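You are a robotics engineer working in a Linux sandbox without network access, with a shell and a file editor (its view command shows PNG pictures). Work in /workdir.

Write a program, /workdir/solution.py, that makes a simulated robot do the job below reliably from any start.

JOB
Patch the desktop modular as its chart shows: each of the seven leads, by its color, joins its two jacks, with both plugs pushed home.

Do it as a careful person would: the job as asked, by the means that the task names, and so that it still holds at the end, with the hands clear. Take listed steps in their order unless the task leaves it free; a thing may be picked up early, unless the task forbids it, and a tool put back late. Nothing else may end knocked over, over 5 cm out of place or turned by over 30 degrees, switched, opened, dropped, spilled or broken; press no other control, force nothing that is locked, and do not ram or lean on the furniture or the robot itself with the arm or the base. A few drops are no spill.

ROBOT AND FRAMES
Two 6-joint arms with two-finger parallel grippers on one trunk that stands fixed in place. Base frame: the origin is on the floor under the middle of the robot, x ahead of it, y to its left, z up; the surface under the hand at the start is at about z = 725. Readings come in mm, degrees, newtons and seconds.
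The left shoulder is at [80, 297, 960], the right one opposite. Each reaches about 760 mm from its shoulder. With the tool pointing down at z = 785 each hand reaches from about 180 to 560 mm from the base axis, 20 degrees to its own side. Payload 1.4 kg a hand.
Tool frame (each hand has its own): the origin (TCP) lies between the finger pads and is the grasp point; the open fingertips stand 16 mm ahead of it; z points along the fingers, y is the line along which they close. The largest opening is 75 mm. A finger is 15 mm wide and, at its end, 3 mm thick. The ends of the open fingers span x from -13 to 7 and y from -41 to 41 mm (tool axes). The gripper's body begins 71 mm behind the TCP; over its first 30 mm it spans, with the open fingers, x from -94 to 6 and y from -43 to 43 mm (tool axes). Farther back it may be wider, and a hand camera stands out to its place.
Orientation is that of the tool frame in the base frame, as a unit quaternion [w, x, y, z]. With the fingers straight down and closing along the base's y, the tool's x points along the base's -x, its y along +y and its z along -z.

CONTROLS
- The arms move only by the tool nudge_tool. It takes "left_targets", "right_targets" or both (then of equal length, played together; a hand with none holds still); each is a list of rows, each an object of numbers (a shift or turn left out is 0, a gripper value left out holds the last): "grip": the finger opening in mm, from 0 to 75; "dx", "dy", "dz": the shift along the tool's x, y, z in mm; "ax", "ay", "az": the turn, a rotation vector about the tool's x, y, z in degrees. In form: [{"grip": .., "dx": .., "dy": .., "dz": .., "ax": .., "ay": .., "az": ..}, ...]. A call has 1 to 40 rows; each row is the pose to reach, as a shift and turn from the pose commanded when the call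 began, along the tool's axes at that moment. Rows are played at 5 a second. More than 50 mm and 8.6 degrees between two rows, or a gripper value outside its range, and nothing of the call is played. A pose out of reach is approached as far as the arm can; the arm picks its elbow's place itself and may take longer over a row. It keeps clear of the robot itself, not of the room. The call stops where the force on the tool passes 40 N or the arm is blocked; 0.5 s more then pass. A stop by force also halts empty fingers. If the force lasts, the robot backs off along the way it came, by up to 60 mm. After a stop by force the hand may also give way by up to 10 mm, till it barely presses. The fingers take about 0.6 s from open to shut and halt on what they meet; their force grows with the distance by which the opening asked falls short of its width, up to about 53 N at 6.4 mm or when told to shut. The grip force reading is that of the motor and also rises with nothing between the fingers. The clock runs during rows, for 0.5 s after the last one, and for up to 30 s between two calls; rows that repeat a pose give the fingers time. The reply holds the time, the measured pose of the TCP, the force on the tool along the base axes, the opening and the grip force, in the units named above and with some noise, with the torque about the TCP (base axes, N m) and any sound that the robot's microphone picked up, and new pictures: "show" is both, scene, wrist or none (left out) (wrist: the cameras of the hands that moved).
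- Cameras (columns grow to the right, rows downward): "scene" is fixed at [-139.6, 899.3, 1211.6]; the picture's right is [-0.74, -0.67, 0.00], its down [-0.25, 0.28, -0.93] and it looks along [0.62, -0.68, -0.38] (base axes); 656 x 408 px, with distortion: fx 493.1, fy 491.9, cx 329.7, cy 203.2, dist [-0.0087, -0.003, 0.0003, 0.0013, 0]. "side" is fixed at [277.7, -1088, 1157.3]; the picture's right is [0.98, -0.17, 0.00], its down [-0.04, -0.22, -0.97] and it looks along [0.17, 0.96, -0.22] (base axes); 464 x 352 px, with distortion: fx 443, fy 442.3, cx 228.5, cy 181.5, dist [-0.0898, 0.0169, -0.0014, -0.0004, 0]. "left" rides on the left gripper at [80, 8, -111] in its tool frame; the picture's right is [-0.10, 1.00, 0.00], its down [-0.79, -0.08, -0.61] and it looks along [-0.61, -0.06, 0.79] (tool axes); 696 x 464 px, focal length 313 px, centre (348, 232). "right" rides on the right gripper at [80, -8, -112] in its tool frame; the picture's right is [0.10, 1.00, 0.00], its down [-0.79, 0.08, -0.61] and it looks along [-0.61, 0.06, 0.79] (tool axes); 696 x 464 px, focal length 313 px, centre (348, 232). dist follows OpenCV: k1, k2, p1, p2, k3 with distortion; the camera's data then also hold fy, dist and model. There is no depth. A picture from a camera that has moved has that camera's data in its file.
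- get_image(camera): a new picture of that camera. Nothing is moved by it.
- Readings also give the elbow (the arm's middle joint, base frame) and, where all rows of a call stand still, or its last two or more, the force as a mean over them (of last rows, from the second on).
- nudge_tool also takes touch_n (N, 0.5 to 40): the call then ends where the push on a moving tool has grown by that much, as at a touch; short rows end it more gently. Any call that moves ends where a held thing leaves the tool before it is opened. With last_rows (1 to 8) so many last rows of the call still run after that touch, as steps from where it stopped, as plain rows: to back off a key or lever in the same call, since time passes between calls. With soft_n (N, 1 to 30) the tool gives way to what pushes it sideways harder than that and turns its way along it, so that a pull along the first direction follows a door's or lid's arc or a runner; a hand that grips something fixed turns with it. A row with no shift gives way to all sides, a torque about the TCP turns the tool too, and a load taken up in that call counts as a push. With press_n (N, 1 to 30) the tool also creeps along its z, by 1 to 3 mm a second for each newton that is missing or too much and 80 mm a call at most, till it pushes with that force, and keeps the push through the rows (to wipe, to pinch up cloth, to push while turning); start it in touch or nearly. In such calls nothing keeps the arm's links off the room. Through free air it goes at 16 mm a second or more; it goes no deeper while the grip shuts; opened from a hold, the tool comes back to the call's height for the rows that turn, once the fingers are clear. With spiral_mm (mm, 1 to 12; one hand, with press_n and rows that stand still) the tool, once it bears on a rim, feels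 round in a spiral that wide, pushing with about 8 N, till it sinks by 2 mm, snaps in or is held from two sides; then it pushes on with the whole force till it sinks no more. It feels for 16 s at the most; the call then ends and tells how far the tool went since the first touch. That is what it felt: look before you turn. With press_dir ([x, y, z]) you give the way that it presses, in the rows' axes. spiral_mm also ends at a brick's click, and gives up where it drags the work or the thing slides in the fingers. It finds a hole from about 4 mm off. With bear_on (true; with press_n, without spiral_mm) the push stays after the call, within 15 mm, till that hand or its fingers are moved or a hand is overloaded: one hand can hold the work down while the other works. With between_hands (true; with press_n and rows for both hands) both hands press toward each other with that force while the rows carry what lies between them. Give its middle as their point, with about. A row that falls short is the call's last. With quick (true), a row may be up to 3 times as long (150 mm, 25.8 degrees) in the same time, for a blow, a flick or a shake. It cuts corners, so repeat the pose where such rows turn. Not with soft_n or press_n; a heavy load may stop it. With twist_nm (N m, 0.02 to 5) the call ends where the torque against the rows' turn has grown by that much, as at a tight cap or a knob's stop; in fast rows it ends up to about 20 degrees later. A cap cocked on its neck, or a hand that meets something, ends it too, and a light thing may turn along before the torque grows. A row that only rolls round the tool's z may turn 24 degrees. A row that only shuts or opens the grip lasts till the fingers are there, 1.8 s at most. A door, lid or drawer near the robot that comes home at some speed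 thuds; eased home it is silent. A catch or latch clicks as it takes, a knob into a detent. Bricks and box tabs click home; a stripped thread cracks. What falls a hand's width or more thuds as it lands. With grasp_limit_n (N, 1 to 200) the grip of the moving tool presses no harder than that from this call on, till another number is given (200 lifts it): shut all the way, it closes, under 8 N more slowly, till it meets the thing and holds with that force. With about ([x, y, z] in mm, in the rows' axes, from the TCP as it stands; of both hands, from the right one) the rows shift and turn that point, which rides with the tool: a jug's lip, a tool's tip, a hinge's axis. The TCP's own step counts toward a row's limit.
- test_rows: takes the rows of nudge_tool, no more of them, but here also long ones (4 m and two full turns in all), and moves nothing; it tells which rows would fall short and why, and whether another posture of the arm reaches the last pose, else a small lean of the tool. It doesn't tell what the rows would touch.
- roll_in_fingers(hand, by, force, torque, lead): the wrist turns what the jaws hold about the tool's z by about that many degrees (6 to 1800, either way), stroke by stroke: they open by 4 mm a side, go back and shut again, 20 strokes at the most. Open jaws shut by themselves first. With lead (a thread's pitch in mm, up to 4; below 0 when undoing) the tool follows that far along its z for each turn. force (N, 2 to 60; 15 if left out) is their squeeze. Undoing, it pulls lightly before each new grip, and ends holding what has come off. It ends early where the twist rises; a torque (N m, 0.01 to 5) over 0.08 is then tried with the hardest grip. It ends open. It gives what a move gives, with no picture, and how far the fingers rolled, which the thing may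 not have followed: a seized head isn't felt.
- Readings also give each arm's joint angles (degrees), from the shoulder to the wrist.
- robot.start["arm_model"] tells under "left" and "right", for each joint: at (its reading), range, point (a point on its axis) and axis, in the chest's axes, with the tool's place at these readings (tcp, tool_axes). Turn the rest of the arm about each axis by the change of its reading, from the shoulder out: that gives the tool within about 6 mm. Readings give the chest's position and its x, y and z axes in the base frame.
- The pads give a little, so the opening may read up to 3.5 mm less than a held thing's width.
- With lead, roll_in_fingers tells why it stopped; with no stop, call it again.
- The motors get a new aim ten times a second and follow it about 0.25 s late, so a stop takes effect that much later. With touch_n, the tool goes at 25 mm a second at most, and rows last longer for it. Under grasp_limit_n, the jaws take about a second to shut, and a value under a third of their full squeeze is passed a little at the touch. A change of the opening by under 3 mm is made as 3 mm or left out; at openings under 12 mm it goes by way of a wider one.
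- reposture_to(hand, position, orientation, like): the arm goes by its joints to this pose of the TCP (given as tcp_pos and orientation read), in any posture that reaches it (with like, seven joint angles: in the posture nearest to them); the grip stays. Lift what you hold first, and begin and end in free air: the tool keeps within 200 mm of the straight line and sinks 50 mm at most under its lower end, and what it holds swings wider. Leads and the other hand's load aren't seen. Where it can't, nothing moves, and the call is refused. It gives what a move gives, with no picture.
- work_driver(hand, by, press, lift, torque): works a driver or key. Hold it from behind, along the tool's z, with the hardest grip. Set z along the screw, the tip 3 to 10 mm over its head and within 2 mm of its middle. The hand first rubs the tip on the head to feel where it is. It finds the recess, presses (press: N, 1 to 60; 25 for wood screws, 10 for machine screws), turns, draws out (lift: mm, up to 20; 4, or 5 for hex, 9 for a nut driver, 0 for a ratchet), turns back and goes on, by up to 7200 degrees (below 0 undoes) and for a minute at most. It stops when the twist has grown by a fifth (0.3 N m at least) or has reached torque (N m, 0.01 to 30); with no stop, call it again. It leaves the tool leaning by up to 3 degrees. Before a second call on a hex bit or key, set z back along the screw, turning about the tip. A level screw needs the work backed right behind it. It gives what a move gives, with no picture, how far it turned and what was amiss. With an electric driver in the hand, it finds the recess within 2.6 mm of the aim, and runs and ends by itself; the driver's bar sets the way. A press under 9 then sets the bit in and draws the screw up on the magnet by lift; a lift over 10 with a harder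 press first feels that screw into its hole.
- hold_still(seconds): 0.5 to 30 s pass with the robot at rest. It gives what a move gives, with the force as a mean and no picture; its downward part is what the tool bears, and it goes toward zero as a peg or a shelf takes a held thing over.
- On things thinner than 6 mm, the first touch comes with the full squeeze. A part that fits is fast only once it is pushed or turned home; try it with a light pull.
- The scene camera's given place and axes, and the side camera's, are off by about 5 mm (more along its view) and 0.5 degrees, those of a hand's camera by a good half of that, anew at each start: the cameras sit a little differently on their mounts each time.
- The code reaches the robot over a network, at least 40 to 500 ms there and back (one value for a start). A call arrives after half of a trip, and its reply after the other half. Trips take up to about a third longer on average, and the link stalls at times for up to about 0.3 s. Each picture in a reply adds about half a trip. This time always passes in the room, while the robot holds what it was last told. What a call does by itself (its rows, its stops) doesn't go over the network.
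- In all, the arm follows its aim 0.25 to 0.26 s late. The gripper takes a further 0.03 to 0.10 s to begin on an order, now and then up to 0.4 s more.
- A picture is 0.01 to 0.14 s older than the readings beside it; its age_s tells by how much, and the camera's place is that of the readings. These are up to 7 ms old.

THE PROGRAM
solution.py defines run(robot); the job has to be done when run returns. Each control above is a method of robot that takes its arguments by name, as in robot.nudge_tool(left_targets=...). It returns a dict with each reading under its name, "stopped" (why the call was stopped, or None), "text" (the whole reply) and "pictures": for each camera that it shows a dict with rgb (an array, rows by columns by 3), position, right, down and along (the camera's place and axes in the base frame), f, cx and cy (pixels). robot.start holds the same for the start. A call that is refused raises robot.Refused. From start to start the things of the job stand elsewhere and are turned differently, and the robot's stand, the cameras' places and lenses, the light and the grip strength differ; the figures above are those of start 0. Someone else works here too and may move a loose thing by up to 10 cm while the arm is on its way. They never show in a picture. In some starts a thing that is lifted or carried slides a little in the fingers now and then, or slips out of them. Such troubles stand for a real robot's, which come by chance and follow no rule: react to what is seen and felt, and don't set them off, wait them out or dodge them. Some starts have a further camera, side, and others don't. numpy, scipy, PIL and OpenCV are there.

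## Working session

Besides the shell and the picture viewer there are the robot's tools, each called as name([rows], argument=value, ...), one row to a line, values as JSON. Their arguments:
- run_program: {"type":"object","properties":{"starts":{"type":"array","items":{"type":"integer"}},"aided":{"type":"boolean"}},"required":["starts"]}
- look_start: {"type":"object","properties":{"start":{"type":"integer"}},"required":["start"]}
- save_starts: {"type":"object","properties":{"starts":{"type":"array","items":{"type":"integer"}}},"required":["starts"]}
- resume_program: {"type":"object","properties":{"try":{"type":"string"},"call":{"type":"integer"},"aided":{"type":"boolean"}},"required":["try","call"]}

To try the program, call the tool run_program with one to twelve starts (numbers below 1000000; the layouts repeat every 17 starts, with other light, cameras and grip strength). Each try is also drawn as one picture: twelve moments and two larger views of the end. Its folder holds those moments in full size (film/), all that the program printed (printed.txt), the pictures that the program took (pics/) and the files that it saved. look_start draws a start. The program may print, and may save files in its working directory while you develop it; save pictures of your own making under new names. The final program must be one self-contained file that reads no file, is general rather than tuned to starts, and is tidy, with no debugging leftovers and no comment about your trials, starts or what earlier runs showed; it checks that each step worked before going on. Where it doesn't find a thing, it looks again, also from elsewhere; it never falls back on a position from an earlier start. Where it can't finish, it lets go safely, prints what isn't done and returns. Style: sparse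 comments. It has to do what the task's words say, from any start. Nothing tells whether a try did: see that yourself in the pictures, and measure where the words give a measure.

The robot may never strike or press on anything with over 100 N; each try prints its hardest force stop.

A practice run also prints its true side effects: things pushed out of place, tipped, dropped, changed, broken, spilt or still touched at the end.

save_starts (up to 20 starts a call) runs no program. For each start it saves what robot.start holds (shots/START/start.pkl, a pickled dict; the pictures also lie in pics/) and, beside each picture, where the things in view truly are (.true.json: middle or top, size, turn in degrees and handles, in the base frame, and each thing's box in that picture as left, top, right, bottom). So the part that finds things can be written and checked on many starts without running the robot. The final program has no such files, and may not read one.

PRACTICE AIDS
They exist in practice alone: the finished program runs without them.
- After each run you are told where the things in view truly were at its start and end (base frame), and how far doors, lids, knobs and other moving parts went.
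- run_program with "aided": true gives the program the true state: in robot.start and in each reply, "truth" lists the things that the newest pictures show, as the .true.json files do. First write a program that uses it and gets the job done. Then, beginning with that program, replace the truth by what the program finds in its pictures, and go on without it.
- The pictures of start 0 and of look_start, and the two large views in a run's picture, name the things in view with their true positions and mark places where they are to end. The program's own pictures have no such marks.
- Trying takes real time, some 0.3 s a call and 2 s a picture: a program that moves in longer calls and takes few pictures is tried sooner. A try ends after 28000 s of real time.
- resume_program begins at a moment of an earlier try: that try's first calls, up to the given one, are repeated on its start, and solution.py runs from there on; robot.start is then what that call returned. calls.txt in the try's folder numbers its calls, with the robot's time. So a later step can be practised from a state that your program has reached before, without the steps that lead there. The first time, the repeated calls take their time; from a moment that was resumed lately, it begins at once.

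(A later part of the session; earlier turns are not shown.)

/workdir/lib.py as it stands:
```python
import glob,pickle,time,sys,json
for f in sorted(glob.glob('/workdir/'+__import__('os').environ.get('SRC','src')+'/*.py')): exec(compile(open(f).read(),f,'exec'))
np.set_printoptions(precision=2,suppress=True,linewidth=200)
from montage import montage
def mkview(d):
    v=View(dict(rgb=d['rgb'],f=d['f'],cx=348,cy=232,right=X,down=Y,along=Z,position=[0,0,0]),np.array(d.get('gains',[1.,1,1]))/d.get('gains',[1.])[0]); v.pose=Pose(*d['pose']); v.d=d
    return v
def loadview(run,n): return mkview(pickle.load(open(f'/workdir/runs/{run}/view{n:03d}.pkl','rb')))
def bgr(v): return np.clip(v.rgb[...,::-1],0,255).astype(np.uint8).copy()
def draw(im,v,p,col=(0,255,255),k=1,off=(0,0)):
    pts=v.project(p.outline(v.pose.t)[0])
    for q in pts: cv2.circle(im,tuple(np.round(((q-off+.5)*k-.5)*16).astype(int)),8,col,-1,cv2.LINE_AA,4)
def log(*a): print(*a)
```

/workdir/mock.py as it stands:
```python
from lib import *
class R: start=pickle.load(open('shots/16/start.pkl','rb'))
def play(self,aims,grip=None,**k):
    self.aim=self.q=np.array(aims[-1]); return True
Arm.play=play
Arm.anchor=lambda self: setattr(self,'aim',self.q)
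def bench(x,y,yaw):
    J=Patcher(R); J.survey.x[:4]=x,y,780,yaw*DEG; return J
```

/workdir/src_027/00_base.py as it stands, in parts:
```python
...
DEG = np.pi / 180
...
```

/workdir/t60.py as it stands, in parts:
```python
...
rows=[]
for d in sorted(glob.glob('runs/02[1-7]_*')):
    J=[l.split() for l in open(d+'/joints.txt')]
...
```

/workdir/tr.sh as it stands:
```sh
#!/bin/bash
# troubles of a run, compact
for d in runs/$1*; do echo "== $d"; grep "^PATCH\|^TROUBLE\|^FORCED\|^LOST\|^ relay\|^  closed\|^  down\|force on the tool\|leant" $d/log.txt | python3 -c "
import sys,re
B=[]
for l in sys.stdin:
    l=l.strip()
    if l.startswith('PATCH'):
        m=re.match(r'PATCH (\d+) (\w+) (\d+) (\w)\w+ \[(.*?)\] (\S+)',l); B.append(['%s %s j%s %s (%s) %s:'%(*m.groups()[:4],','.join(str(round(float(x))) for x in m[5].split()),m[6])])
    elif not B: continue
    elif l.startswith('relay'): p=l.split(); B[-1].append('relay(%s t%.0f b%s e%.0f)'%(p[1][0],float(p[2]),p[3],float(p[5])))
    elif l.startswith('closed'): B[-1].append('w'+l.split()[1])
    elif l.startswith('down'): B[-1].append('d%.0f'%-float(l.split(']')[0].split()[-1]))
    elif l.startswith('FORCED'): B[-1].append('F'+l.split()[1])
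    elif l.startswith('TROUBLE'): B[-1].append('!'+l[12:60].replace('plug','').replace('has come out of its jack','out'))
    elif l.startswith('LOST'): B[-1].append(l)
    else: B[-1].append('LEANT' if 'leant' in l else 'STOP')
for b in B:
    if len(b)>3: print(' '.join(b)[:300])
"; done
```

run_program(starts=[241,242,243,244,245,246,247,248,249,250,253,257])

```text
start 241: the program ran to its end; ended at 1271 s after 819 calls; force stops 0; side effects: none; picture: runs/029_start241/film.png
truly, at the start (base frame, mm): red synth lead middle [270.0, 649.0, 740.0]; red synth plug middle [393.0, 673.0, 744.0], turned -87.0 degrees; red synth plug middle [395.0, 636.0, 744.0], turned -87.0 degrees; orange synth lead middle [281.0, 427.0, 740.0]; orange synth plug middle [404.0, 452.0, 744.0], turned -87.0 degrees; orange synth plug middle [406.0, 415.0, 744.0], turned -87.0 degrees; yellow synth lead middle [281.0, -85.0, 740.0]; yellow synth plug middle [405.0, -62.0, 744.0], turned -88.0 degrees; yellow synth plug middle [406.0, -99.0, 744.0], turned -88.0 degrees; green synth lead middle [277.0, 501.0, 740.0]; green synth plug middle [400.0, 525.0, 744.0], turned -87.0 degrees; green synth plug middle [402.0, 489.0, 744.0], turned -87.0 degrees; blue synth lead middle [274.0, 575.0, 740.0]; blue synth plug middle [397.0, 600.0, 744.0], turned -87.0 degrees; blue synth plug middle [398.0, 563.0, 744.0], turned -87.0 degrees; purple synth lead middle [276.0, 63.0, 740.0]
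truly, at the end (base frame, mm): red synth lead middle [379.0, 409.0, 761.0]; red synth plug middle [488.0, 353.0, 759.0], turned -88.0 degrees; red synth plug middle [484.0, 467.0, 801.0], turned -88.0 degrees; orange synth lead middle [383.0, 326.0, 741.0]; orange synth plug middle [485.0, 449.0, 759.0], turned -88.0 degrees; orange synth plug middle [492.0, 210.0, 759.0], turned -89.0 degrees; yellow synth lead middle [381.0, 332.0, 772.0]; yellow synth plug middle [490.0, 257.0, 759.0], turned -88.0 degrees; yellow synth plug middle [486.0, 419.0, 801.0], turned -88.0 degrees; green synth lead middle [368.0, 341.0, 755.0]; green synth plug middle [487.0, 371.0, 801.0], turned -88.0 degrees; green synth plug middle [489.0, 305.0, 759.0], turned -88.0 degrees; blue synth lead middle [395.0, 247.0, 753.0]; blue synth plug middle [493.0, 162.0, 759.0], turned -89.0 degrees; blue synth plug middle [488.0, 323.0, 801.0], turned -88.0 degrees; purple synth lead middle [374.0, 173.0, 756.0]
14 14 {}

start 242: the program ran to its end; ended at 1381 s after 817 calls; force stops 0; side effects: none; picture: runs/029_start242/film.png
truly, at the start (base frame, mm): red synth lead middle [281.0, 563.0, 740.0]; red synth plug middle [405.0, 577.0, 744.0], turned -92.0 degrees; red synth plug middle [404.0, 540.0, 744.0], turned -92.0 degrees; orange synth lead middle [272.0, 341.0, 740.0]; orange synth plug middle [396.0, 355.0, 744.0], turned -92.0 degrees; orange synth plug middle [395.0, 318.0, 744.0], turned -92.0 degrees; yellow synth lead middle [281.0, -196.0, 740.0]; yellow synth plug middle [406.0, -179.0, 744.0], turned -91.0 degrees; yellow synth plug middle [405.0, -216.0, 744.0], turned -91.0 degrees; green synth lead middle [274.0, 415.0, 740.0];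 green synth plug middle [399.0, 429.0, 744.0], turned -92.0 degrees; green synth plug middle [398.0, 392.0, 744.0], turned -92.0 degrees; blue synth lead middle [278.0, 489.0, 740.0]; blue synth plug middle [402.0, 503.0, 744.0], turned -92.0 degrees; blue synth plug middle [401.0, 466.0, 744.0], turned -92.0 degrees; purple synth lead middle [284.0, -48.0, 740.0]
truly, at the end (base frame, mm): red synth lead middle [415.0, 335.0, 761.0]; red synth plug middle [518.0, 266.0, 759.0], turned -93.0 degrees; red synth plug middle [525.0, 379.0, 801.0], turned -93.0 degrees; orange synth lead middle [413.0, 247.0, 742.0]; orange synth plug middle [524.0, 361.0, 759.0], turned -93.0 degrees; orange synth plug middle [512.0, 122.0, 759.0], turned -93.0 degrees; yellow synth lead middle [414.0, 255.0, 769.0]; yellow synth plug middle [513.0, 170.0, 759.0], turned -93.0 degrees; yellow synth plug middle [522.0, 332.0, 801.0], turned -92.0 degrees; green synth lead middle [399.0, 262.0, 754.0]; green synth plug middle [520.0, 284.0, 801.0], turned -93.0 degrees; green synth plug middle [517.0, 218.0, 759.0], turned -93.0 degrees; blue synth lead middle [419.0, 167.0, 753.0]; blue synth plug middle [510.0, 74.0, 759.0], turned -93.0 degrees; blue synth plug middle [518.0, 236.0, 801.0], turned -93.0 degrees; purple synth lead middle [392.0, 96.0, 756.0]
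14 14 {}

start 243: the program ran to its end; ended at 1518 s after 935 calls; force stops 0; side effects: none; picture: runs/029_start243/film.png
truly, at the start (base frame, mm): red synth lead middle [266.0, 531.0, 740.0]; red synth plug middle [389.0, 552.0, 744.0], turned -88.0 degrees; red synth plug middle [390.0, 515.0, 744.0], turned -89.0 degrees; orange synth lead middle [271.0, 309.0, 740.0]; orange synth plug middle [395.0, 330.0, 744.0], turned -88.0 degrees; orange synth plug middle [396.0, 293.0, 744.0], turned -89.0 degrees; yellow synth lead middle [275.0, -246.0, 740.0]; yellow synth plug middle [399.0, -229.0, 744.0], turned -91.0 degrees; yellow synth plug middle [399.0, -266.0, 744.0], turned -91.0 degrees; green synth lead middle [269.0, 382.0, 740.0]; green synth plug middle [393.0, 404.0, 744.0], turned -88.0 degrees; green synth plug middle [394.0, 367.0, 744.0], turned -89.0 degrees; blue synth lead middle [268.0, 456.0, 740.0]; blue synth plug middle [391.0, 478.0, 744.0], turned -88.0 degrees; blue synth plug middle [392.0, 441.0, 744.0], turned -89.0 degrees; purple synth lead middle [277.0, -98.0, 740.0]
truly, at the end (base frame, mm): red synth lead middle [380.0, 232.0, 755.0]; red synth plug middle [488.0, 177.0, 759.0], turned -87.0 degrees; red synth plug middle [481.0, 291.0, 801.0], turned -86.0 degrees; orange synth lead middle [404.0, 150.0, 747.0]; orange synth plug middle [496.0, 34.0, 759.0], turned -87.0 degrees; orange synth plug middle [481.0, 273.0, 759.0], turned -86.0 degrees; yellow synth lead middle [383.0, 139.0, 781.0]; yellow synth plug middle [493.0, 82.0, 759.0], turned -87.0 degrees; yellow synth plug middle [484.0, 243.0, 801.0], turned -87.0 degrees; green synth lead middle [376.0, 163.0, 756.0]; green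 synth plug middle [491.0, 130.0, 759.0], turned -87.0 degrees; green synth plug middle [487.0, 195.0, 801.0], turned -87.0 degrees; blue synth lead middle [397.0, 68.0, 754.0]; blue synth plug middle [499.0, -14.0, 759.0], turned -87.0 degrees; blue synth plug middle [490.0, 147.0, 801.0], turned -87.0 degrees; purple synth lead middle [418.0, 28.0, 757.0]
14 14 {'yellow': 0}

start 244: the program ran to its end; ended at 1417 s after 849 calls; force stops 0; side effects: none; picture: runs/029_start244/film.png
truly, at the start (base frame, mm): red synth lead middle [329.0, 609.0, 740.0]; red synth plug middle [454.0, 622.0, 744.0], turned -92.0 degrees; red synth plug middle [452.0, 585.0, 744.0], turned -93.0 degrees; orange synth lead middle [319.0, 387.0, 740.0]; orange synth plug middle [444.0, 400.0, 744.0], turned -92.0 degrees; orange synth plug middle [442.0, 363.0, 744.0], turned -93.0 degrees; yellow synth lead middle [322.0, -142.0, 740.0]; yellow synth plug middle [447.0, -128.0, 744.0], turned -92.0 degrees; yellow synth plug middle [445.0, -165.0, 744.0], turned -92.0 degrees; green synth lead middle [322.0, 461.0, 740.0]; green synth plug middle [447.0, 474.0, 744.0], turned -92.0 degrees; green synth plug middle [446.0, 437.0, 744.0], turned -93.0 degrees; blue synth lead middle [326.0, 535.0, 740.0]; blue synth plug middle [450.0, 548.0, 744.0], turned -92.0 degrees; blue synth plug middle [449.0, 511.0, 744.0], turned -93.0 degrees; purple synth lead middle [328.0, 6.0, 740.0]
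truly, at the end (base frame, mm): red synth lead middle [427.0, 362.0, 760.0]; red synth plug middle [538.0, 313.0, 759.0], turned -86.0 degrees; red synth plug middle [529.0, 427.0, 801.0], turned -85.0 degrees; orange synth lead middle [434.0, 281.0, 741.0]; orange synth plug middle [529.0, 409.0, 759.0], turned -85.0 degrees; orange synth plug middle [549.0, 170.0, 759.0], turned -86.0 degrees; yellow synth lead middle [432.0, 287.0, 772.0]; yellow synth plug middle [546.0, 218.0, 759.0], turned -85.0 degrees; yellow synth plug middle [533.0, 379.0, 801.0], turned -85.0 degrees; green synth lead middle [419.0, 296.0, 755.0]; green synth plug middle [536.0, 331.0, 801.0], turned -85.0 degrees; green synth plug middle [542.0, 266.0, 759.0], turned -85.0 degrees; blue synth lead middle [451.0, 203.0, 754.0]; blue synth plug middle [553.0, 122.0, 759.0], turned -86.0 degrees; blue synth plug middle [540.0, 283.0, 801.0], turned -85.0 degrees; purple synth lead middle [434.0, 129.0, 756.0]
14 14 {}

start 245: the program ran to its end; ended at 1617 s after 1087 calls; force stops 0; side effects: none; picture: runs/029_start245/film.png
truly, at the start (base frame, mm): red synth lead middle [274.0, 465.0, 740.0]; red synth plug middle [398.0, 481.0, 744.0], turned -91.0 degrees; red synth plug middle [397.0, 444.0, 744.0], turned -91.0 degrees; orange synth lead middle [270.0, 243.0, 740.0]; orange synth plug middle [394.0, 259.0, 744.0], turned -91.0 degrees; orange synth plug middle [394.0, 223.0, 744.0], turned -91.0 degrees; yellow synth lead middle [288.0, -294.0, 740.0]; yellow synth plug middle [412.0, -276.0, 744.0], turned -90.0 degrees; yellow synth plug middle [412.0, -313.0, 744.0], turned -90.0 degrees; green synth lead middle [271.0, 317.0, 740.0];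 green synth plug middle [396.0, 333.0, 744.0], turned -91.0 degrees; green synth plug middle [395.0, 296.0, 744.0], turned -91.0 degrees; blue synth lead middle [273.0, 391.0, 740.0]; blue synth plug middle [397.0, 408.0, 744.0], turned -91.0 degrees; blue synth plug middle [396.0, 370.0, 744.0], turned -91.0 degrees; purple synth lead middle [288.0, -146.0, 740.0]
truly, at the end (base frame, mm): red synth lead middle [377.0, 217.0, 761.0]; red synth plug middle [484.0, 157.0, 759.0], turned -90.0 degrees; red synth plug middle [485.0, 271.0, 801.0], turned -90.0 degrees; orange synth lead middle [379.0, 132.0, 740.0]; orange synth plug middle [484.0, 253.0, 759.0], turned -90.0 degrees; orange synth plug middle [484.0, 13.0, 759.0], turned -90.0 degrees; yellow synth lead middle [386.0, 130.0, 779.0]; yellow synth plug middle [483.0, 61.0, 759.0], turned -90.0 degrees; yellow synth plug middle [484.0, 223.0, 801.0], turned -90.0 degrees; green synth lead middle [365.0, 150.0, 755.0]; green synth plug middle [484.0, 175.0, 801.0], turned -90.0 degrees; green synth plug middle [484.0, 109.0, 759.0], turned -90.0 degrees; blue synth lead middle [411.0, 64.0, 767.0]; blue synth plug middle [483.0, -35.0, 759.0], turned -90.0 degrees; blue synth plug middle [484.0, 127.0, 801.0], turned -90.0 degrees; purple synth lead middle [396.0, 12.0, 751.0]
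14 14 {'yellow': 1}

start 246: the program ran to its end; ended at 1591 s after 827 calls; force stops 0; side effects: none; picture: runs/029_start246/film.png
truly, at the start (base frame, mm): red synth lead middle [337.0, 668.0, 740.0]; red synth plug middle [461.0, 680.0, 744.0], turned -93.0 degrees; red synth plug middle [459.0, 643.0, 744.0], turned -93.0 degrees; orange synth lead middle [325.0, 446.0, 740.0]; orange synth plug middle [450.0, 458.0, 744.0], turned -93.0 degrees; orange synth plug middle [448.0, 421.0, 744.0], turned -93.0 degrees; yellow synth lead middle [336.0, -81.0, 740.0]; yellow synth plug middle [459.0, -60.0, 744.0], turned -89.0 degrees; yellow synth plug middle [460.0, -97.0, 744.0], turned -89.0 degrees; green synth lead middle [329.0, 520.0, 740.0]; green synth plug middle [454.0, 532.0, 744.0], turned -93.0 degrees; green synth plug middle [452.0, 495.0, 744.0], turned -93.0 degrees; blue synth lead middle [333.0, 593.0, 740.0]; blue synth plug middle [457.0, 606.0, 744.0], turned -93.0 degrees; blue synth plug middle [455.0, 569.0, 744.0], turned -93.0 degrees; purple synth lead middle [333.0, 67.0, 740.0]
truly, at the end (base frame, mm): red synth lead middle [430.0, 385.0, 756.0]; red synth plug middle [535.0, 320.0, 759.0], turned -91.0 degrees; red synth plug middle [537.0, 434.0, 801.0], turned -91.0 degrees; orange synth lead middle [449.0, 299.0, 746.0]; orange synth plug middle [532.0, 176.0, 759.0], turned -92.0 degrees; orange synth plug middle [536.0, 416.0, 759.0], turned -91.0 degrees; yellow synth lead middle [429.0, 306.0, 768.0]; yellow synth plug middle [533.0, 224.0, 759.0], turned -91.0 degrees; yellow synth plug middle [536.0, 386.0, 801.0], turned -91.0 degrees; green synth lead middle [415.0, 311.0, 755.0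]; green synth plug middle [535.0, 338.0, 801.0], turned -91.0 degrees; green synth plug middle [534.0, 272.0, 759.0], turned -91.0 degrees; blue synth lead middle [438.0, 219.0, 752.0]; blue synth plug middle [531.0, 128.0, 759.0], turned -92.0 degrees; blue synth plug middle [534.0, 290.0, 801.0], turned -91.0 degrees; purple synth lead middle [413.0, 147.0, 756.0]
14 14 {}

start 247: the program ran to its end; ended at 1561 s after 859 calls; force stops 0; side effects: none; picture: runs/029_start247/film.png
truly, at the start (base frame, mm): red synth lead middle [285.0, 529.0, 740.0]; red synth plug middle [408.0, 550.0, 744.0], turned -89.0 degrees; red synth plug middle [409.0, 513.0, 744.0], turned -89.0 degrees; orange synth lead middle [288.0, 307.0, 740.0]; orange synth plug middle [412.0, 328.0, 744.0], turned -89.0 degrees; orange synth plug middle [413.0, 291.0, 744.0], turned -89.0 degrees; yellow synth lead middle [279.0, -253.0, 740.0]; yellow synth plug middle [403.0, -232.0, 744.0], turned -89.0 degrees; yellow synth plug middle [404.0, -269.0, 744.0], turned -89.0 degrees; green synth lead middle [287.0, 381.0, 740.0]; green synth plug middle [411.0, 402.0, 744.0], turned -89.0 degrees; green synth plug middle [411.0, 365.0, 744.0], turned -89.0 degrees; blue synth lead middle [286.0, 455.0, 740.0]; blue synth plug middle [409.0, 476.0, 744.0], turned -89.0 degrees; blue synth plug middle [410.0, 439.0, 744.0], turned -89.0 degrees; purple synth lead middle [276.0, -105.0, 740.0]
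truly, at the end (base frame, mm): red synth lead middle [393.0, 260.0, 759.0]; red synth plug middle [496.0, 192.0, 759.0], turned -93.0 degrees; red synth plug middle [501.0, 306.0, 801.0], turned -92.0 degrees; orange synth lead middle [409.0, 172.0, 744.0]; orange synth plug middle [489.0, 49.0, 759.0], turned -93.0 degrees; orange synth plug middle [499.0, 288.0, 759.0], turned -92.0 degrees; yellow synth lead middle [387.0, 175.0, 771.0]; yellow synth plug middle [492.0, 96.0, 759.0], turned -93.0 degrees; yellow synth plug middle [499.0, 258.0, 801.0], turned -93.0 degrees; green synth lead middle [376.0, 188.0, 755.0]; green synth plug middle [497.0, 210.0, 801.0], turned -93.0 degrees; green synth plug middle [494.0, 144.0, 759.0], turned -93.0 degrees; blue synth lead middle [395.0, 92.0, 753.0]; blue synth plug middle [487.0, 1.0, 759.0], turned -93.0 degrees; blue synth plug middle [495.0, 162.0, 801.0], turned -92.0 degrees; purple synth lead middle [416.0, 48.0, 768.0]
14 14 {'yellow': 0}

start 248: the program ran to its end; ended at 1477 s after 929 calls; force stops 0; side effects: none; picture: runs/029_start248/film.png
truly, at the start (base frame, mm): red synth lead middle [270.0, 611.0, 740.0]; red synth plug middle [393.0, 634.0, 744.0], turned -88.0 degrees; red synth plug middle [394.0, 597.0, 744.0], turned -88.0 degrees; orange synth lead middle [277.0, 389.0, 740.0]; orange synth plug middle [400.0, 412.0, 744.0], turned -88.0 degrees; orange synth plug middle [401.0, 375.0, 744.0], turned -88.0 degrees; yellow synth lead middle [280.0, -133.0, 740.0]; yellow synth plug middle [404.0, -115.0, 744.0], turned -90.0 degrees; yellow synth plug middle [403.0, -152.0, 744.0], turned -90.0 degrees; green synth lead middle [274.0, 463.0, 740.0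]; green synth plug middle [398.0, 486.0, 744.0], turned -88.0 degrees; green synth plug middle [399.0, 449.0, 744.0], turned -88.0 degrees; blue synth lead middle [272.0, 537.0, 740.0]; blue synth plug middle [395.0, 560.0, 744.0], turned -88.0 degrees; blue synth plug middle [396.0, 523.0, 744.0], turned -88.0 degrees; purple synth lead middle [281.0, 15.0, 740.0]
truly, at the end (base frame, mm): red synth lead middle [379.0, 332.0, 756.0]; red synth plug middle [483.0, 266.0, 759.0], turned -92.0 degrees; red synth plug middle [486.0, 380.0, 801.0], turned -92.0 degrees; orange synth lead middle [397.0, 246.0, 746.0]; orange synth plug middle [478.0, 122.0, 759.0], turned -92.0 degrees; orange synth plug middle [486.0, 362.0, 759.0], turned -91.0 degrees; yellow synth lead middle [378.0, 254.0, 767.0]; yellow synth plug middle [480.0, 170.0, 759.0], turned -92.0 degrees; yellow synth plug middle [485.0, 332.0, 801.0], turned -92.0 degrees; green synth lead middle [363.0, 260.0, 755.0]; green synth plug middle [483.0, 284.0, 801.0], turned -92.0 degrees; green synth plug middle [481.0, 218.0, 759.0], turned -92.0 degrees; blue synth lead middle [386.0, 167.0, 752.0]; blue synth plug middle [477.0, 74.0, 759.0], turned -92.0 degrees; blue synth plug middle [482.0, 236.0, 801.0], turned -91.0 degrees; purple synth lead middle [359.0, 94.0, 756.0]
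14 14 {}

start 249: the program ran to its end; ended at 1454 s after 909 calls; force stops 0; side effects: none; picture: runs/029_start249/film.png
truly, at the start (base frame, mm): red synth lead middle [282.0, 520.0, 740.0]; red synth plug middle [406.0, 538.0, 744.0], turned -90.0 degrees; red synth plug middle [406.0, 501.0, 744.0], turned -90.0 degrees; orange synth lead middle [281.0, 298.0, 740.0]; orange synth plug middle [405.0, 316.0, 744.0], turned -90.0 degrees; orange synth plug middle [405.0, 279.0, 744.0], turned -90.0 degrees; yellow synth lead middle [274.0, -243.0, 740.0]; yellow synth plug middle [398.0, -226.0, 744.0], turned -91.0 degrees; yellow synth plug middle [398.0, -263.0, 744.0], turned -91.0 degrees; green synth lead middle [281.0, 372.0, 740.0]; green synth plug middle [405.0, 390.0, 744.0], turned -90.0 degrees; green synth plug middle [405.0, 353.0, 744.0], turned -90.0 degrees; blue synth lead middle [282.0, 446.0, 740.0]; blue synth plug middle [406.0, 464.0, 744.0], turned -90.0 degrees; blue synth plug middle [405.0, 427.0, 744.0], turned -90.0 degrees; purple synth lead middle [276.0, -95.0, 740.0]
truly, at the end (base frame, mm): red synth lead middle [394.0, 273.0, 761.0]; red synth plug middle [504.0, 223.0, 759.0], turned -86.0 degrees; red synth plug middle [496.0, 337.0, 801.0], turned -86.0 degrees; orange synth lead middle [401.0, 192.0, 741.0]; orange synth plug middle [498.0, 319.0, 759.0], turned -86.0 degrees; orange synth plug middle [515.0, 79.0, 759.0], turned -86.0 degrees; yellow synth lead middle [398.0, 197.0, 771.0]; yellow synth plug middle [511.0, 127.0, 759.0], turned -86.0 degrees; yellow synth plug middle [500.0, 289.0, 801.0], turned -86.0 degrees; green synth lead middle [386.0, 206.0, 755.0]; green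 synth plug middle [503.0, 241.0, 801.0], turned -86.0 degrees; green synth plug middle [508.0, 175.0, 759.0], turned -86.0 degrees; blue synth lead middle [417.0, 113.0, 753.0]; blue synth plug middle [518.0, 32.0, 759.0], turned -86.0 degrees; blue synth plug middle [506.0, 193.0, 801.0], turned -86.0 degrees; purple synth lead middle [399.0, 37.0, 755.0]
14 14 {'yellow': 0}

start 250: the program ran to its end; ended at 1222 s after 804 calls; force stops 0; side effects: none; picture: runs/029_start250/film.png
truly, at the start (base frame, mm): red synth lead middle [285.0, 570.0, 740.0]; red synth plug middle [409.0, 589.0, 744.0], turned -90.0 degrees; red synth plug middle [409.0, 551.0, 744.0], turned -90.0 degrees; orange synth lead middle [284.0, 348.0, 740.0]; orange synth plug middle [408.0, 366.0, 744.0], turned -90.0 degrees; orange synth plug middle [408.0, 330.0, 744.0], turned -90.0 degrees; yellow synth lead middle [276.0, -204.0, 740.0]; yellow synth plug middle [399.0, -182.0, 744.0], turned -88.0 degrees; yellow synth plug middle [400.0, -219.0, 744.0], turned -88.0 degrees; green synth lead middle [284.0, 422.0, 740.0]; green synth plug middle [408.0, 440.0, 744.0], turned -90.0 degrees; green synth plug middle [408.0, 404.0, 744.0], turned -90.0 degrees; blue synth lead middle [285.0, 496.0, 740.0]; blue synth plug middle [409.0, 515.0, 744.0], turned -90.0 degrees; blue synth plug middle [409.0, 477.0, 744.0], turned -90.0 degrees; purple synth lead middle [271.0, -57.0, 740.0]
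truly, at the end (base frame, mm): red synth lead middle [369.0, 312.0, 759.0]; red synth plug middle [477.0, 258.0, 759.0], turned -89.0 degrees; red synth plug middle [474.0, 371.0, 801.0], turned -88.0 degrees; orange synth lead middle [373.0, 231.0, 741.0]; orange synth plug middle [475.0, 353.0, 759.0], turned -88.0 degrees; orange synth plug middle [481.0, 114.0, 759.0], turned -89.0 degrees; yellow synth lead middle [371.0, 237.0, 771.0]; yellow synth plug middle [480.0, 161.0, 759.0], turned -88.0 degrees; yellow synth plug middle [475.0, 323.0, 801.0], turned -88.0 degrees; green synth lead middle [357.0, 245.0, 755.0]; green synth plug middle [476.0, 275.0, 801.0], turned -88.0 degrees; green synth plug middle [479.0, 209.0, 759.0], turned -88.0 degrees; blue synth lead middle [385.0, 152.0, 753.0]; blue synth plug middle [483.0, 66.0, 759.0], turned -89.0 degrees; blue synth plug middle [478.0, 227.0, 801.0], turned -88.0 degrees; purple synth lead middle [364.0, 77.0, 756.0]
14 14 {}

start 253: the program ran to its end; ended at 1358 s after 825 calls; force stops 0; side effects: none; picture: runs/029_start253/film.png
truly, at the start (base frame, mm): red synth lead middle [338.0, 571.0, 740.0]; red synth plug middle [462.0, 589.0, 744.0], turned -90.0 degrees; red synth plug middle [462.0, 552.0, 744.0], turned -90.0 degrees; orange synth lead middle [338.0, 349.0, 740.0]; orange synth plug middle [462.0, 367.0, 744.0], turned -90.0 degrees; orange synth plug middle [462.0, 330.0, 744.0], turned -90.0 degrees; yellow synth lead middle [338.0, -194.0, 740.0]; yellow synth plug middle [462.0, -176.0, 744.0], turned -90.0 degrees; yellow synth plug middle [462.0, -213.0, 744.0], turned -90.0 degrees; green synth lead middle [338.0, 423.0, 740.0]; green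 synth plug middle [462.0, 441.0, 744.0], turned -90.0 degrees; green synth plug middle [462.0, 404.0, 744.0], turned -90.0 degrees; blue synth lead middle [338.0, 497.0, 740.0]; blue synth plug middle [462.0, 515.0, 744.0], turned -90.0 degrees; blue synth plug middle [462.0, 478.0, 744.0], turned -90.0 degrees; purple synth lead middle [338.0, -46.0, 740.0]
truly, at the end (base frame, mm): red synth lead middle [422.0, 287.0, 756.0]; red synth plug middle [525.0, 222.0, 759.0], turned -91.0 degrees; red synth plug middle [528.0, 336.0, 801.0], turned -91.0 degrees; orange synth lead middle [441.0, 200.0, 746.0]; orange synth plug middle [524.0, 78.0, 759.0], turned -91.0 degrees; orange synth plug middle [528.0, 318.0, 759.0], turned -91.0 degrees; yellow synth lead middle [422.0, 208.0, 768.0]; yellow synth plug middle [524.0, 126.0, 759.0], turned -91.0 degrees; yellow synth plug middle [527.0, 288.0, 801.0], turned -91.0 degrees; green synth lead middle [407.0, 214.0, 755.0]; green synth plug middle [526.0, 240.0, 801.0], turned -91.0 degrees; green synth plug middle [525.0, 174.0, 759.0], turned -91.0 degrees; blue synth lead middle [430.0, 120.0, 752.0]; blue synth plug middle [523.0, 30.0, 759.0], turned -91.0 degrees; blue synth plug middle [525.0, 192.0, 801.0], turned -91.0 degrees; purple synth lead middle [405.0, 48.0, 756.0]
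14 14 {}

start 257: the program ran to its end; ended at 1498 s after 888 calls; force stops 0; side effects: none; picture: runs/029_start257/film.png
truly, at the start (base frame, mm): red synth lead middle [328.0, 579.0, 740.0]; red synth plug middle [452.0, 592.0, 744.0], turned -93.0 degrees; red synth plug middle [450.0, 555.0, 744.0], turned -93.0 degrees; orange synth lead middle [317.0, 357.0, 740.0]; orange synth plug middle [442.0, 370.0, 744.0], turned -93.0 degrees; orange synth plug middle [440.0, 333.0, 744.0], turned -93.0 degrees; yellow synth lead middle [325.0, -188.0, 740.0]; yellow synth plug middle [448.0, -164.0, 744.0], turned -87.0 degrees; yellow synth plug middle [449.0, -201.0, 744.0], turned -87.0 degrees; green synth lead middle [320.0, 431.0, 740.0]; green synth plug middle [445.0, 444.0, 744.0], turned -93.0 degrees; green synth plug middle [443.0, 407.0, 744.0], turned -93.0 degrees; blue synth lead middle [324.0, 505.0, 740.0]; blue synth plug middle [449.0, 518.0, 744.0], turned -93.0 degrees; blue synth plug middle [447.0, 481.0, 744.0], turned -93.0 degrees; purple synth lead middle [318.0, -41.0, 740.0]
truly, at the end (base frame, mm): red synth lead middle [423.0, 268.0, 756.0]; red synth plug middle [535.0, 220.0, 759.0], turned -84.0 degrees; red synth plug middle [522.0, 333.0, 801.0], turned -83.0 degrees; orange synth lead middle [451.0, 186.0, 747.0]; orange synth plug middle [551.0, 77.0, 759.0], turned -84.0 degrees; orange synth plug middle [523.0, 315.0, 759.0], turned -83.0 degrees; yellow synth lead middle [430.0, 190.0, 770.0]; yellow synth plug middle [546.0, 125.0, 759.0], turned -84.0 degrees; yellow synth plug middle [528.0, 286.0, 801.0], turned -84.0 degrees; green synth lead middle [419.0, 212.0, 754.0]; green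 synth plug middle [533.0, 238.0, 801.0], turned -84.0 degrees; green synth plug middle [540.0, 172.0, 759.0], turned -84.0 degrees; blue synth lead middle [453.0, 108.0, 752.0]; blue synth plug middle [556.0, 29.0, 759.0], turned -84.0 degrees; blue synth plug middle [539.0, 190.0, 801.0], turned -83.0 degrees; purple synth lead middle [436.0, 34.0, 758.0]
14 14 {'yellow': 0}
```

```bash
cd /workdir; cp -r src src_029; ./tr.sh 029; grep -h "^REVIEW" runs/029*/log.txt | cut -c1-330; ls runs/029_start245/film; sed -i "s/'runs\/02\[1-7\]_\*'/'runs\/029_*'/" t60.py; python3 t60.py
```

```text
== runs/029_start241
== runs/029_start242
1155 yellow j13 l (-98,-366,-34) 2: d3 d0 w12.5
== runs/029_start243
1114 yellow j13 r (-115,-316,-36) -1: relay(r t35 b22 e24) d-2 w12.5
== runs/029_start244
== runs/029_start245
1098 yellow j13 r (-75,-350,-34) 2: relay(r t35 b22 e29) d-4 w12.4
1147 yellow j13 l (-78,-91,-45) 33: d-5 w12.7 LOST 12.4 !yellow  did not go into its jack
1303 yellow j13 r (-82,-98,-41) 75: relay(r t35 b22 e14) d-2 w12.4
1499 yellow j1 l (-104,-305,-34) -68: d3 d3 d-3 w12.4
== runs/029_start246
== runs/029_start247
1272 yellow j13 r (-77,-342,-36) 1: relay(r t35 b22 e26) d-3 w12.5
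== runs/029_start248
== runs/029_start249
806 purple j5 l (-123,-208,-44) 0: d5 d1 w12.2
1217 yellow j13 l (-139,-355,-41) 0: relay(r t35 b22 e25) d-2 w12.5
== runs/029_start250
== runs/029_start253
== runs/029_start257
1240 yellow j13 l (-134,-289,-31) 3: relay(r t35 b22 e40) d-3 w12.6
REVIEW {0: [0.7], 1: [-0.3], 2: [0.6, 0.6], 3: [0.2, 1.0], 5: [0.5, 1.3], 6: [0.9, 0.2], 9: [0.4], 11: [0.6], 12: [0.5, 0.7], 13: [1.4, 1.2], 14: [0.8, 1.0], 15: [0.7], 16: [0.9], 17: [1.3]}
REVIEW {0: [0.4], 1: [0.5], 2: [0.7, 0.5], 3: [0.4, 1.0], 5: [0.2, 1.0], 6: [0.9], 9: [0.4], 11: [1.2], 12: [0.9, 0.8], 13: [1.9, 2.0], 14: [0.6, 0.8], 15: [0.3], 16: [0.7], 17: [0.6]}
REVIEW {0: [0.6], 1: [0.7], 2: [0.7, 0.9], 3: [0.4, 1.2], 5: [0.6, 0.4], 6: [0.5, 0.6], 9: [1.8], 11: [0.8], 12: [0.3, 0.7], 13: [0.8, 0.6], 14: [0.7, 1.0], 15: [0.5], 16: [0.7], 17: [0.5]}
REVIEW {0: [0.8], 1: [0.5], 2: [0.7, 0.5], 3: [0.5, 1.1], 5: [0.4, 0.6], 6: [1.0, 1.1], 9: [2.1], 11: [0.7], 12: [0.8, 0.8], 13: [1.1, 0.8], 14: [1.0, 1.1], 15: [1.0], 16: [1.3], 17: [0.6]}
REVIEW {0: [0.6], 1: [1.1], 2: [1.1, 0.5], 3: [0.7, 0.9], 5: [0.3, 0.8], 6: [0.8, 1.0], 9: [1.0], 11: [0.8], 12: [0.6, 0.6], 13: [1.6, 1.9], 14: [0.6, 0.7], 15: [0.8, 1.0], 16: [0.6], 17: [0.3]}
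REVIEW {0: [0.9], 1: [0.7], 2: [1.0, 0.5], 3: [0.7, 0.7], 5: [0.5, 0.8], 6: [0.6, 0.8], 9: [1.0], 11: [0.7], 12: [0.6, 0.7], 13: [0.7, 0.8], 14: [0.8, 0.9], 15: [0.8], 16: [0.7], 17: [0.5]}
REVIEW {0: [0.8], 1: [0.4], 2: [0.8, 0.6], 3: [0.7, 1.3], 5: [0.2, 0.8], 6: [0.4, 0.4], 9: [1.8], 11: [0.8], 12: [0.9, 1.1], 13: [0.8, 0.7], 14: [1.4, 1.0], 15: [0.3, 0.9], 16: [0.7], 17: [0.5]}
REVIEW {0: [0.6], 1: [0.7], 2: [0.5, 0.4], 3: [0.6, 0.7], 5: [0.5, 1.1], 6: [0.3, 0.4], 9: [0.3], 11: [0.6], 12: [0.7, 0.9], 13: [1.0, 0.5], 14: [0.8, 1.1], 15: [0.6], 16: [0.3], 17: [-0.0]}
REVIEW {0: [0.1], 1: [0.9], 2: [0.7, 1.0], 3: [0.7, 1.3], 5: [-0.1, 0.8], 6: [0.3, 0.2], 9: [0.4], 11: [0.6], 12: [0.6, 0.9], 13: [0.3, 0.6], 14: [0.2, 0.5], 15: [-0.0], 16: [-0.0], 17: [-0.3]}
REVIEW {0: [0.6], 1: [0.8], 2: [1.9, 2.1], 3: [0.6, 0.8], 5: [0.8, 1.2], 6: [0.6, 0.4], 9: [0.5], 11: [0.8], 12: [1.0, 0.8], 13: [1.1, 0.7], 14: [1.0, 1.4], 15: [0.7], 16: [0.5], 17: [0.3]}
REVIEW {0: [1.0], 1: [0.5], 2: [0.8, 0.3], 3: [1.6, 2.1], 5: [0.7, 0.7], 6: [0.9, 1.0], 9: [0.5], 11: [1.3], 12: [0.7, 0.8], 13: [0.9, 0.8], 14: [0.9, 1.0], 15: [1.0], 16: [0.9], 17: [0.8]}
REVIEW {0: [1.3], 1: [1.0], 2: [0.8, 1.0], 3: [0.6, 1.4], 5: [0.9, 1.2], 6: [1.0, 0.6], 9: [1.9], 11: [1.6], 12: [0.8, 1.1], 13: [0.8, 0.9], 14: [0.6, 1.3], 15: [1.4], 16: [1.6], 17: [0.2]}
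00_0s.png
01_61s.png
02_104s.png
03_166s.png
04_260s.png
05_405s.png
06_558s.png
07_773s.png
08_949s.png
09_1173s.png
10_1369s.png
11_1617s.png
l 70 80 1 first ok 1.00 tries 1.00 lost 0 creep 1.04 touch 1.15
l 80 90 2 first ok 1.00 tries 1.00 lost 0 creep 1.35 touch 1.06
l 90 100 9 first ok 1.00 tries 1.00 lost 0 creep 1.57 touch 1.09
l 100 150 137 first ok 0.97 tries 1.08 lost 1 creep 1.49 touch 1.20
r 80 90 3 first ok 1.00 tries 1.00 lost 0 creep 1.73 touch 1.34
r 90 100 6 first ok 1.00 tries 1.00 lost 0 creep 1.53 touch 1.40
r 100 150 11 first ok 0.91 tries 1.18 lost 0 creep 1.49 touch 1.18
029_start243 1170 yellow 13 l FFFFT False [ 34  31 129 -23 106  37] [3.5 2.5 1.9 2.2 0.9]
029_start245 1147 yellow 13 l FFFFFF True [ 35  32 127 -20 101  36] [5.3 4.4 3.4 4.1 3.9 3.1]
029_start248 345 red 11 l FT False [  5  28 131  -7  90   2] [5.4 0.4]
029_start248 632 blue 3 l FT False [ 10  22 127   4  93   6] [6.2 3.2]
029_start248 1136 white 17 r TT False [ 45  38 108   6 115  41] [0.1 1.1]
029_start253 1049 white 17 r FT False [ 34  39 106   3 108  34] [2.5 1.5]
```

View /workdir/runs/029_start245/film.png

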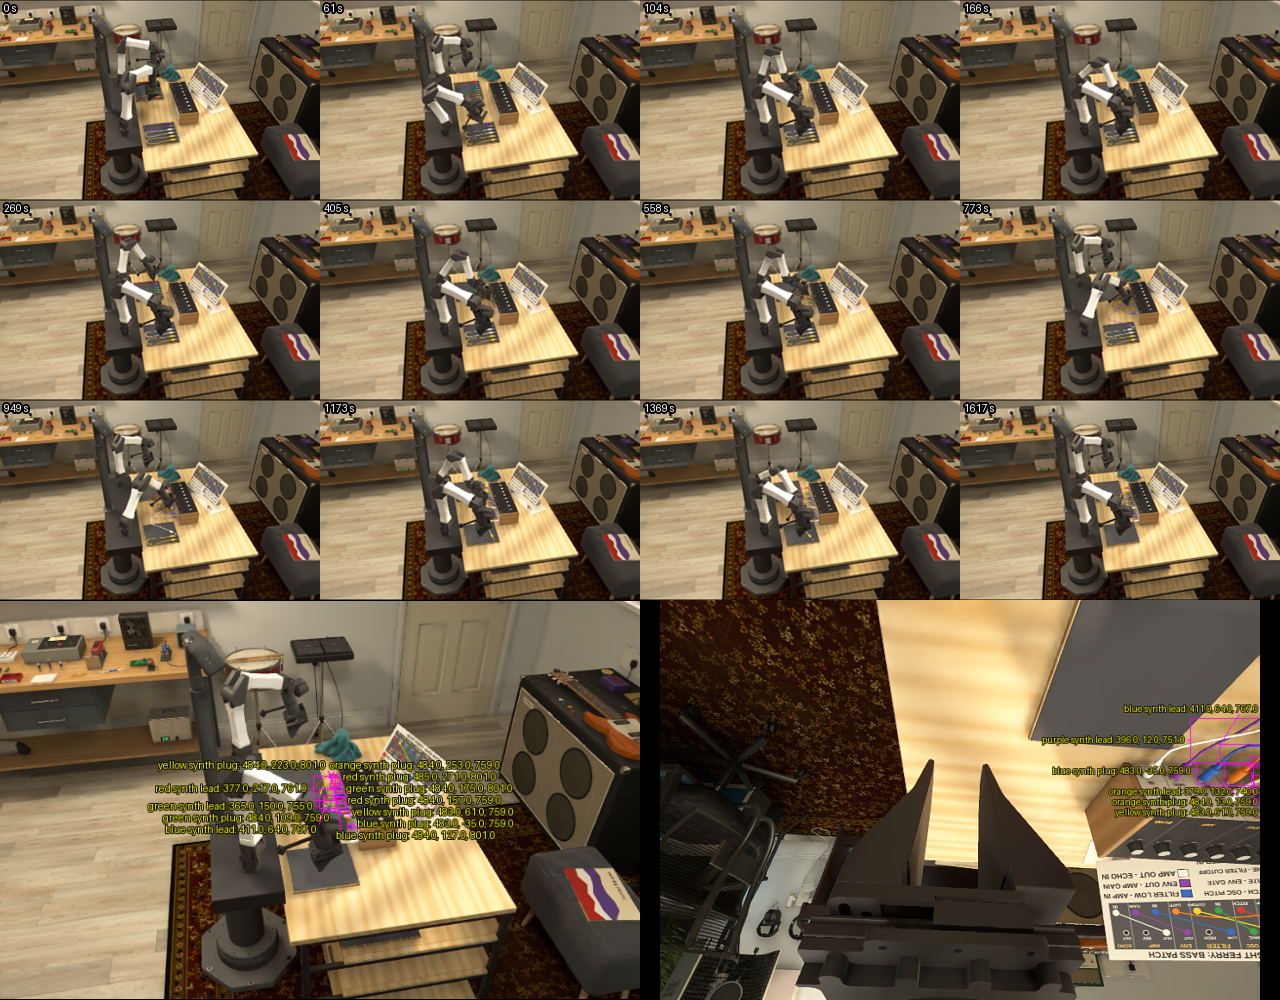

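```bash
cd /workdir; f(){ n=$(grep -n "^PATCH $2 " runs/$1/log.txt | cut -d: -f1); sed -n "$n,+170p" runs/$1/log.txt | awk 'NR>1 && /^PATCH/{exit} {print}' | grep -v "cand\|  step\| lay \|local" | cut -c1-170; }; f 029_start245 1147 | head -75; f 029_start243 1170 | grep -v creep | head -50; python3 -c "
from mock import *
J=bench(500,100,0); print(J.left.chain.limits/DEG)"
```

```text
PATCH 1147 yellow 13 left [-78.44 -90.79 -44.54] 33 [20, 20, -3, -3] roll -12
 hover 107 yellow [-82.02 -88.88 -36.44] yaw 33.0 pitch 2.9 moved [-3.63  1.81  8.11] ease 28.091190422644456 True True
  down [ 0.38 -0.09  4.59] [-2.4  5.1  2.2]
  closed 12.7 [-0.88 -0.32  3.43] [ 0.1 -2.  -0.5]
  fit [ 2.  -0.8  1.9] 11.0
  held 108 12.7 pred [-3.26  0.   11.72] [-42.7    0.    42.44] seen [-3.87  0.    9.58] [-42.22   0.    41.67]
   creep -22 [-23.03  -3.56  -0.19] [ 0.2 -1.5  3.3]
   creep -18 [-19.96  -3.24  -0.96] [-4.1  1.2  2.9]
   creep -14 [-14.83  -2.54  -0.28] [-5.   1.1  2. ]
   creep -10.5 [-11.48  -1.76   0.16] [-6.   0.4  2.8]
   creep -7.5 [-8.86 -2.25 -0.62] [-4.2  0.7  3.2]
  fit [-0.2 -0.7  1.5] 7.8
  held 109 12.7 pred [-3.26  0.   11.72] [-42.7    0.    42.44] seen [-3.63  0.   10.12] [-43.17   0.    40.72]
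  NEAR [-8.86 -2.25 -0.62] [-8.85 -2.84  1.11]
   creep -5 [-8.15 -4.44 -1.03] [-5.3  1.3  1.9]
   creep -5 [-7.58 -4.43 -1.2 ] [-4.3  1.2  2.7]
   creep -5 [-7.48 -3.1  -1.37] [ 0.  -2.8  1.9]
   creep -2.5 [-5.54 -3.95  0.26] [-5.1  0.7  1.7]
   creep -2.5 [-5.34 -3.86  0.25] [-4.2  1.3  1.5]
   creep -2.5 [-5.14 -3.56  0.14] [-3.9  1.3  2.9]
   creep 0 [-2.19 -5.23 -0.58] [-6.5  0.6  2. ]
  TOUCH [-2.19 -5.23 -0.58]
   press 3 [ 0.84 -7.09  2.19] [-4.3  0.   1. ]
  ENTER False [ 0.84 -7.09  2.19]
   creep -22 [-20.77  -1.05   3.16] [-4.4  1.9  2.4]
   creep -18 [-19.01  -2.98   0.22] [-4.4  1.4  1.4]
   creep -14 [-14.02  -2.02   0.14] [-3.7  0.6  2.4]
   creep -10.5 [-11.52  -1.75   0.02] [-4.3  0.5  1.9]
   creep -7.5 [-9.11 -4.48 -0.47] [-4.2  1.1  2.2]
   creep -7.5 [-9.71 -3.61 -0.99] [ 0.3 -3.1  2.1]
  fit [ 1.5 -3.4  2.3] 11.5
  held 110 12.7 pred [-3.26  0.   11.72] [-42.7    0.    42.44] seen [-2.03  0.    7.71] [-40.65   0.    39.47]
  NEAR [-9.71 -3.61 -0.99] [-12.25  -3.53  -1.6 ]
   creep -5 [-7.43 -3.1   1.93] [-0.6 -0.2  2.9]
   creep -5 [-7.13 -3.13 -0.03] [-0.6 -1.4  3.1]
   creep -5 [-6.23 -3.84  0.27] [-4.3  1.3  3.2]
   creep -2.5 [-5.38 -3.65 -0.88] [-4.7  1.   2. ]
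   creep -2.5 [-5.19 -3.4  -1.07] [-5.2 -0.2  2.6]
   creep -2.5 [-4.78 -3.35 -0.59] [-3.5 -0.8  1.8]
   creep 0 [-3.7  -4.4   0.29] [-4.6  1.   1.4]
  TOUCH [-3.7  -4.4   0.29]
   press 3 [ 0.24 -7.26  3.84] [-5.2  1.3  1.7]
  ENTER False [ 0.24 -7.26  3.84]
   creep -22 [-20.24  -1.35   4.23] [-3.   1.9  1.5]
   creep -18 [-21.93  -2.65  -1.12] [-3.8  0.8  1.6]
   creep -14 [-13.22  -2.04   0.18] [-4.4  0.7  1.9]
   creep -10.5 [-9.75 -2.52  1.18] [-4.4 -0.2  2.5]
   creep -7.5 [-10.64  -2.92  -1.78] [-4.   0.7  2.9]
  fit [ 0.1 -0.8  1.5] 7.7
  held 111 12.7 pred [-3.26  0.   11.72] [-42.7    0.    42.44] seen [-3.52  0.   10.03] [-42.93   0.    40.8 ]
  NEAR [-10.64  -2.92  -1.78] [-7.93 -2.83 -1.27]
   creep -5 [-7.21 -3.54 -2.21] [-1.7 -0.7 -2.7]
   creep -5 [-6.51 -3.3  -0.92] [-1.  -1.6 -3.2]
   creep -5 [-5.77 -3.09  1.12] [ 3.1 -3.3 -3. ]
   creep -2.5 [-4.69 -3.31  0.8 ] [-4.9  0.4  1.9]
   creep -2.5 [-4.19 -3.41  0.61] [-5.7  1.6  1.9]
   creep -2.5 [-3.9  -2.98  0.43] [-4.   1.3  2.9]
   creep 0 [-1.93 -3.32  0.49] [-5.4  1.2  2.4]
  TOUCH [-1.93 -3.32  0.49]
   press 3 [ 1.61 -6.22  3.27] [-5.5  0.1  1.3]
  ENTER False [ 1.61 -6.22  3.27]
   creep -22 [-20.47  -0.03   3.66] [-3.1  1.4  1.9]
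   creep -18 [-20.17  -2.64   0.01] [-3.1  1.2  1.4]
   creep -14 [-14.32  -2.37  -0.71] [-4.   1.2  2.5]
   creep -10.5 [-12.35  -2.89  -1.01] [-4.2  1.7  2.1]
   creep -7.5 [-10.07  -1.78  -0.61] [-5.   1.7  2. ]
  fit [ 0.4 -3.8  2.4] 10.6
  held 112 12.7 pred [-3.26  0.   11.72] [-42.7    0.    42.44] seen [-1.76  0.    7.48] [-41.     0.    38.47]
  NEAR [-10.07  -1.78  -0.61] [-12.84  -2.07   0.43]
   creep -5 [-5.92 -3.44  0.52] [-4.6 -0.8  2.4]
   creep -5 [-5.8  -3.35 -0.45] [-1.1 -1.4  2.8]
   creep -5 [-6.42 -2.97  0.  ] [ 1.1 -2.8 -1.3]
   creep -2.5 [-4.61 -3.93  0.61] [-5.7  1.2  1.7]
   creep -2.5 [-4.02 -4.21  1.28] [-5.2  0.9  2.2]
   creep -2.5 [-4.22 -4.21  0.88] [-1.6 -1.6  2.7]
PATCH 1170 yellow 13 left [-75.5  -52.76 -48.17] 42 [12, 12, -4, -4] roll -12
 hover 108 yellow [-70.42 -49.03 -48.08] yaw 41.2 pitch -6.8 moved [4.87 3.98 0.09] ease 11.484791029165219 True True
  down [-0.72  0.12 -1.16] [-5.   4.5  5.9]
  closed 12.5 [ 0.94 -0.99 -2.77] [-1.   0.7  1.2]
  fit [ 0.9 -0.7  0.3] 12.4
  held 109 12.5 pred [ 1.93 -0.   12.9 ] [-35.39   0.    46.17] seen [ 2.21  0.   12.21] [-34.6    0.    46.04]
  fit [ 0.  -0.7  0.1] 13.4
  held 110 12.5 pred [ 1.93 -0.   12.9 ] [-35.39   0.    46.17] seen [ 2.39  0.   12.3 ] [-34.93   0.    45.58]
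  NEAR [-10.07  -0.81  -3.04] [-10.36  -1.68  -2.93]
  TOUCH [-4.8  -2.48 -2.47]
   press 3 [-1.83 -4.43 -0.5 ] [-5.5  2.   2.2]
   press 4 [ 4.28 -4.92 -1.51] [-4.1  1.4  0.7]
  ENTER False [ 4.28 -4.92 -1.51]
  fit [ 3.1 -5.6  1.1] 16.3
  held 111 12.5 pred [ 1.93 -0.   12.9 ] [-35.39   0.    46.17] seen [5.25 0.   8.16] [-30.2    0.    43.42]
  NEAR [-7.88 -0.77 -0.29] [-11.49  -1.18  -1.25]
  TOUCH [-1.6  -2.43 -0.59]
   press 3 [ 0.2  -3.5   0.19] [-5.4  1.5  2.1]
   press 4 [ 0.21 -5.31 -4.51] [-4.5  1.8  1.4]
  ENTER False [ 0.21 -5.31 -4.51]
  fit [ 0.3 -1.   0.2] 13.8
  held 112 12.5 pred [ 1.93 -0.   12.9 ] [-35.39   0.    46.17] seen [ 2.51  0.   12.08] [-34.66   0.    45.52]
  NEAR [-8.41 -0.17  0.06] [-3.21 -0.91  1.29]
  TOUCH [-1.91 -0.85 -1.71]
   press 3 [ 2.02 -1.63  0.47] [-4.6  1.2  1.9]
   press 4 [ 4.74 -4.82 -2.86] [-3.5  2.2  0.3]
  ENTER False [ 4.74 -4.82 -2.86]
  fit [ 4.  -3.6  0.6] 14.3
  held 113 12.5 pred [ 1.93 -0.   12.9 ] [-35.39   0.    46.17] seen [4.02 0.   9.84] [-30.86   0.    45.66]
  NEAR [-9.81 -0.17 -1.14] [-12.16  -1.47  -4.08]
  TOUCH [-1.22 -1.98 -1.06]
   press 3 [ 1.92 -3.63 -0.57] [-5.7  1.   1.9]
   press 4 [ 1.59 -5.26 -5.52] [-4.9  1.8  1.6]
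  ENTER False [ 1.59 -5.26 -5.52]
  fit [ 0.4 -0.8  0.1] 13.8
  held 114 12.5 pred [ 1.93 -0.   12.9 ] [-35.39   0.    46.17] seen [ 2.43  0.   12.23] [-34.67   0.    45.75]
  NEAR [-8.33 -0.78 -0.97] [-4.48 -0.54  1.86]
  TOUCH [ 0.2   0.18 -0.9 ]
   press 3 [ 5.08 -2.43  1.75] [-6.2  1.4  0.9]
  ENTER True [ 5.08 -2.43  1.75]
   home 5 0 False [ 8.    0.66 -0.47] [-8.7  1.1  3.1] [ 0.34  0.32 -0.05]
   home 5 0 False [10.51  1.15 -0.29] [-9.1  1.9  3. ] [ 0.33  0.33 -0.05]
   home 5 0 False [13.72  0.91 -0.18] [-8.9  2.3  2.5] [ 0.32  0.19 -0.03]
   home 5 0 False [14.98  1.06 -0.41] [-11.6   2.4   5.6] [ 0.47  0.33 -0.12]
   home 5 0 False [15.02  1.1  -0.63] [-11.9   2.8   5.8] [ 0.58  0.59 -0.11]
   home 8 2 True [17.93  0.62 -1.34] [-11.7   3.5   6.1] [-0.08  0.41 -0.68]
   home 8 2 False [18.04  0.83 -1.66] [-13.8   3.8   5.7] [ 0.03  0.78 -0.68]
   home 8 4 True [18.57  0.25 -2.98] [-13.8   3.8   6.5] [-0.06  0.89 -1.09]
   home 10 4 True [22.16  0.72 -2.35] [-16.    2.8   7.5] [-0.2   0.61 -1.1 ]
  HOME False 13 10 [19.77 -1.17 -3.78] [-5.2  1.3  5.9]
[[-148.  173.]
 [ -88.  118.]
 [  20.  175.]
 [ -88.   88.]
 [   2.  178.]
 [-118.  118.]]
```

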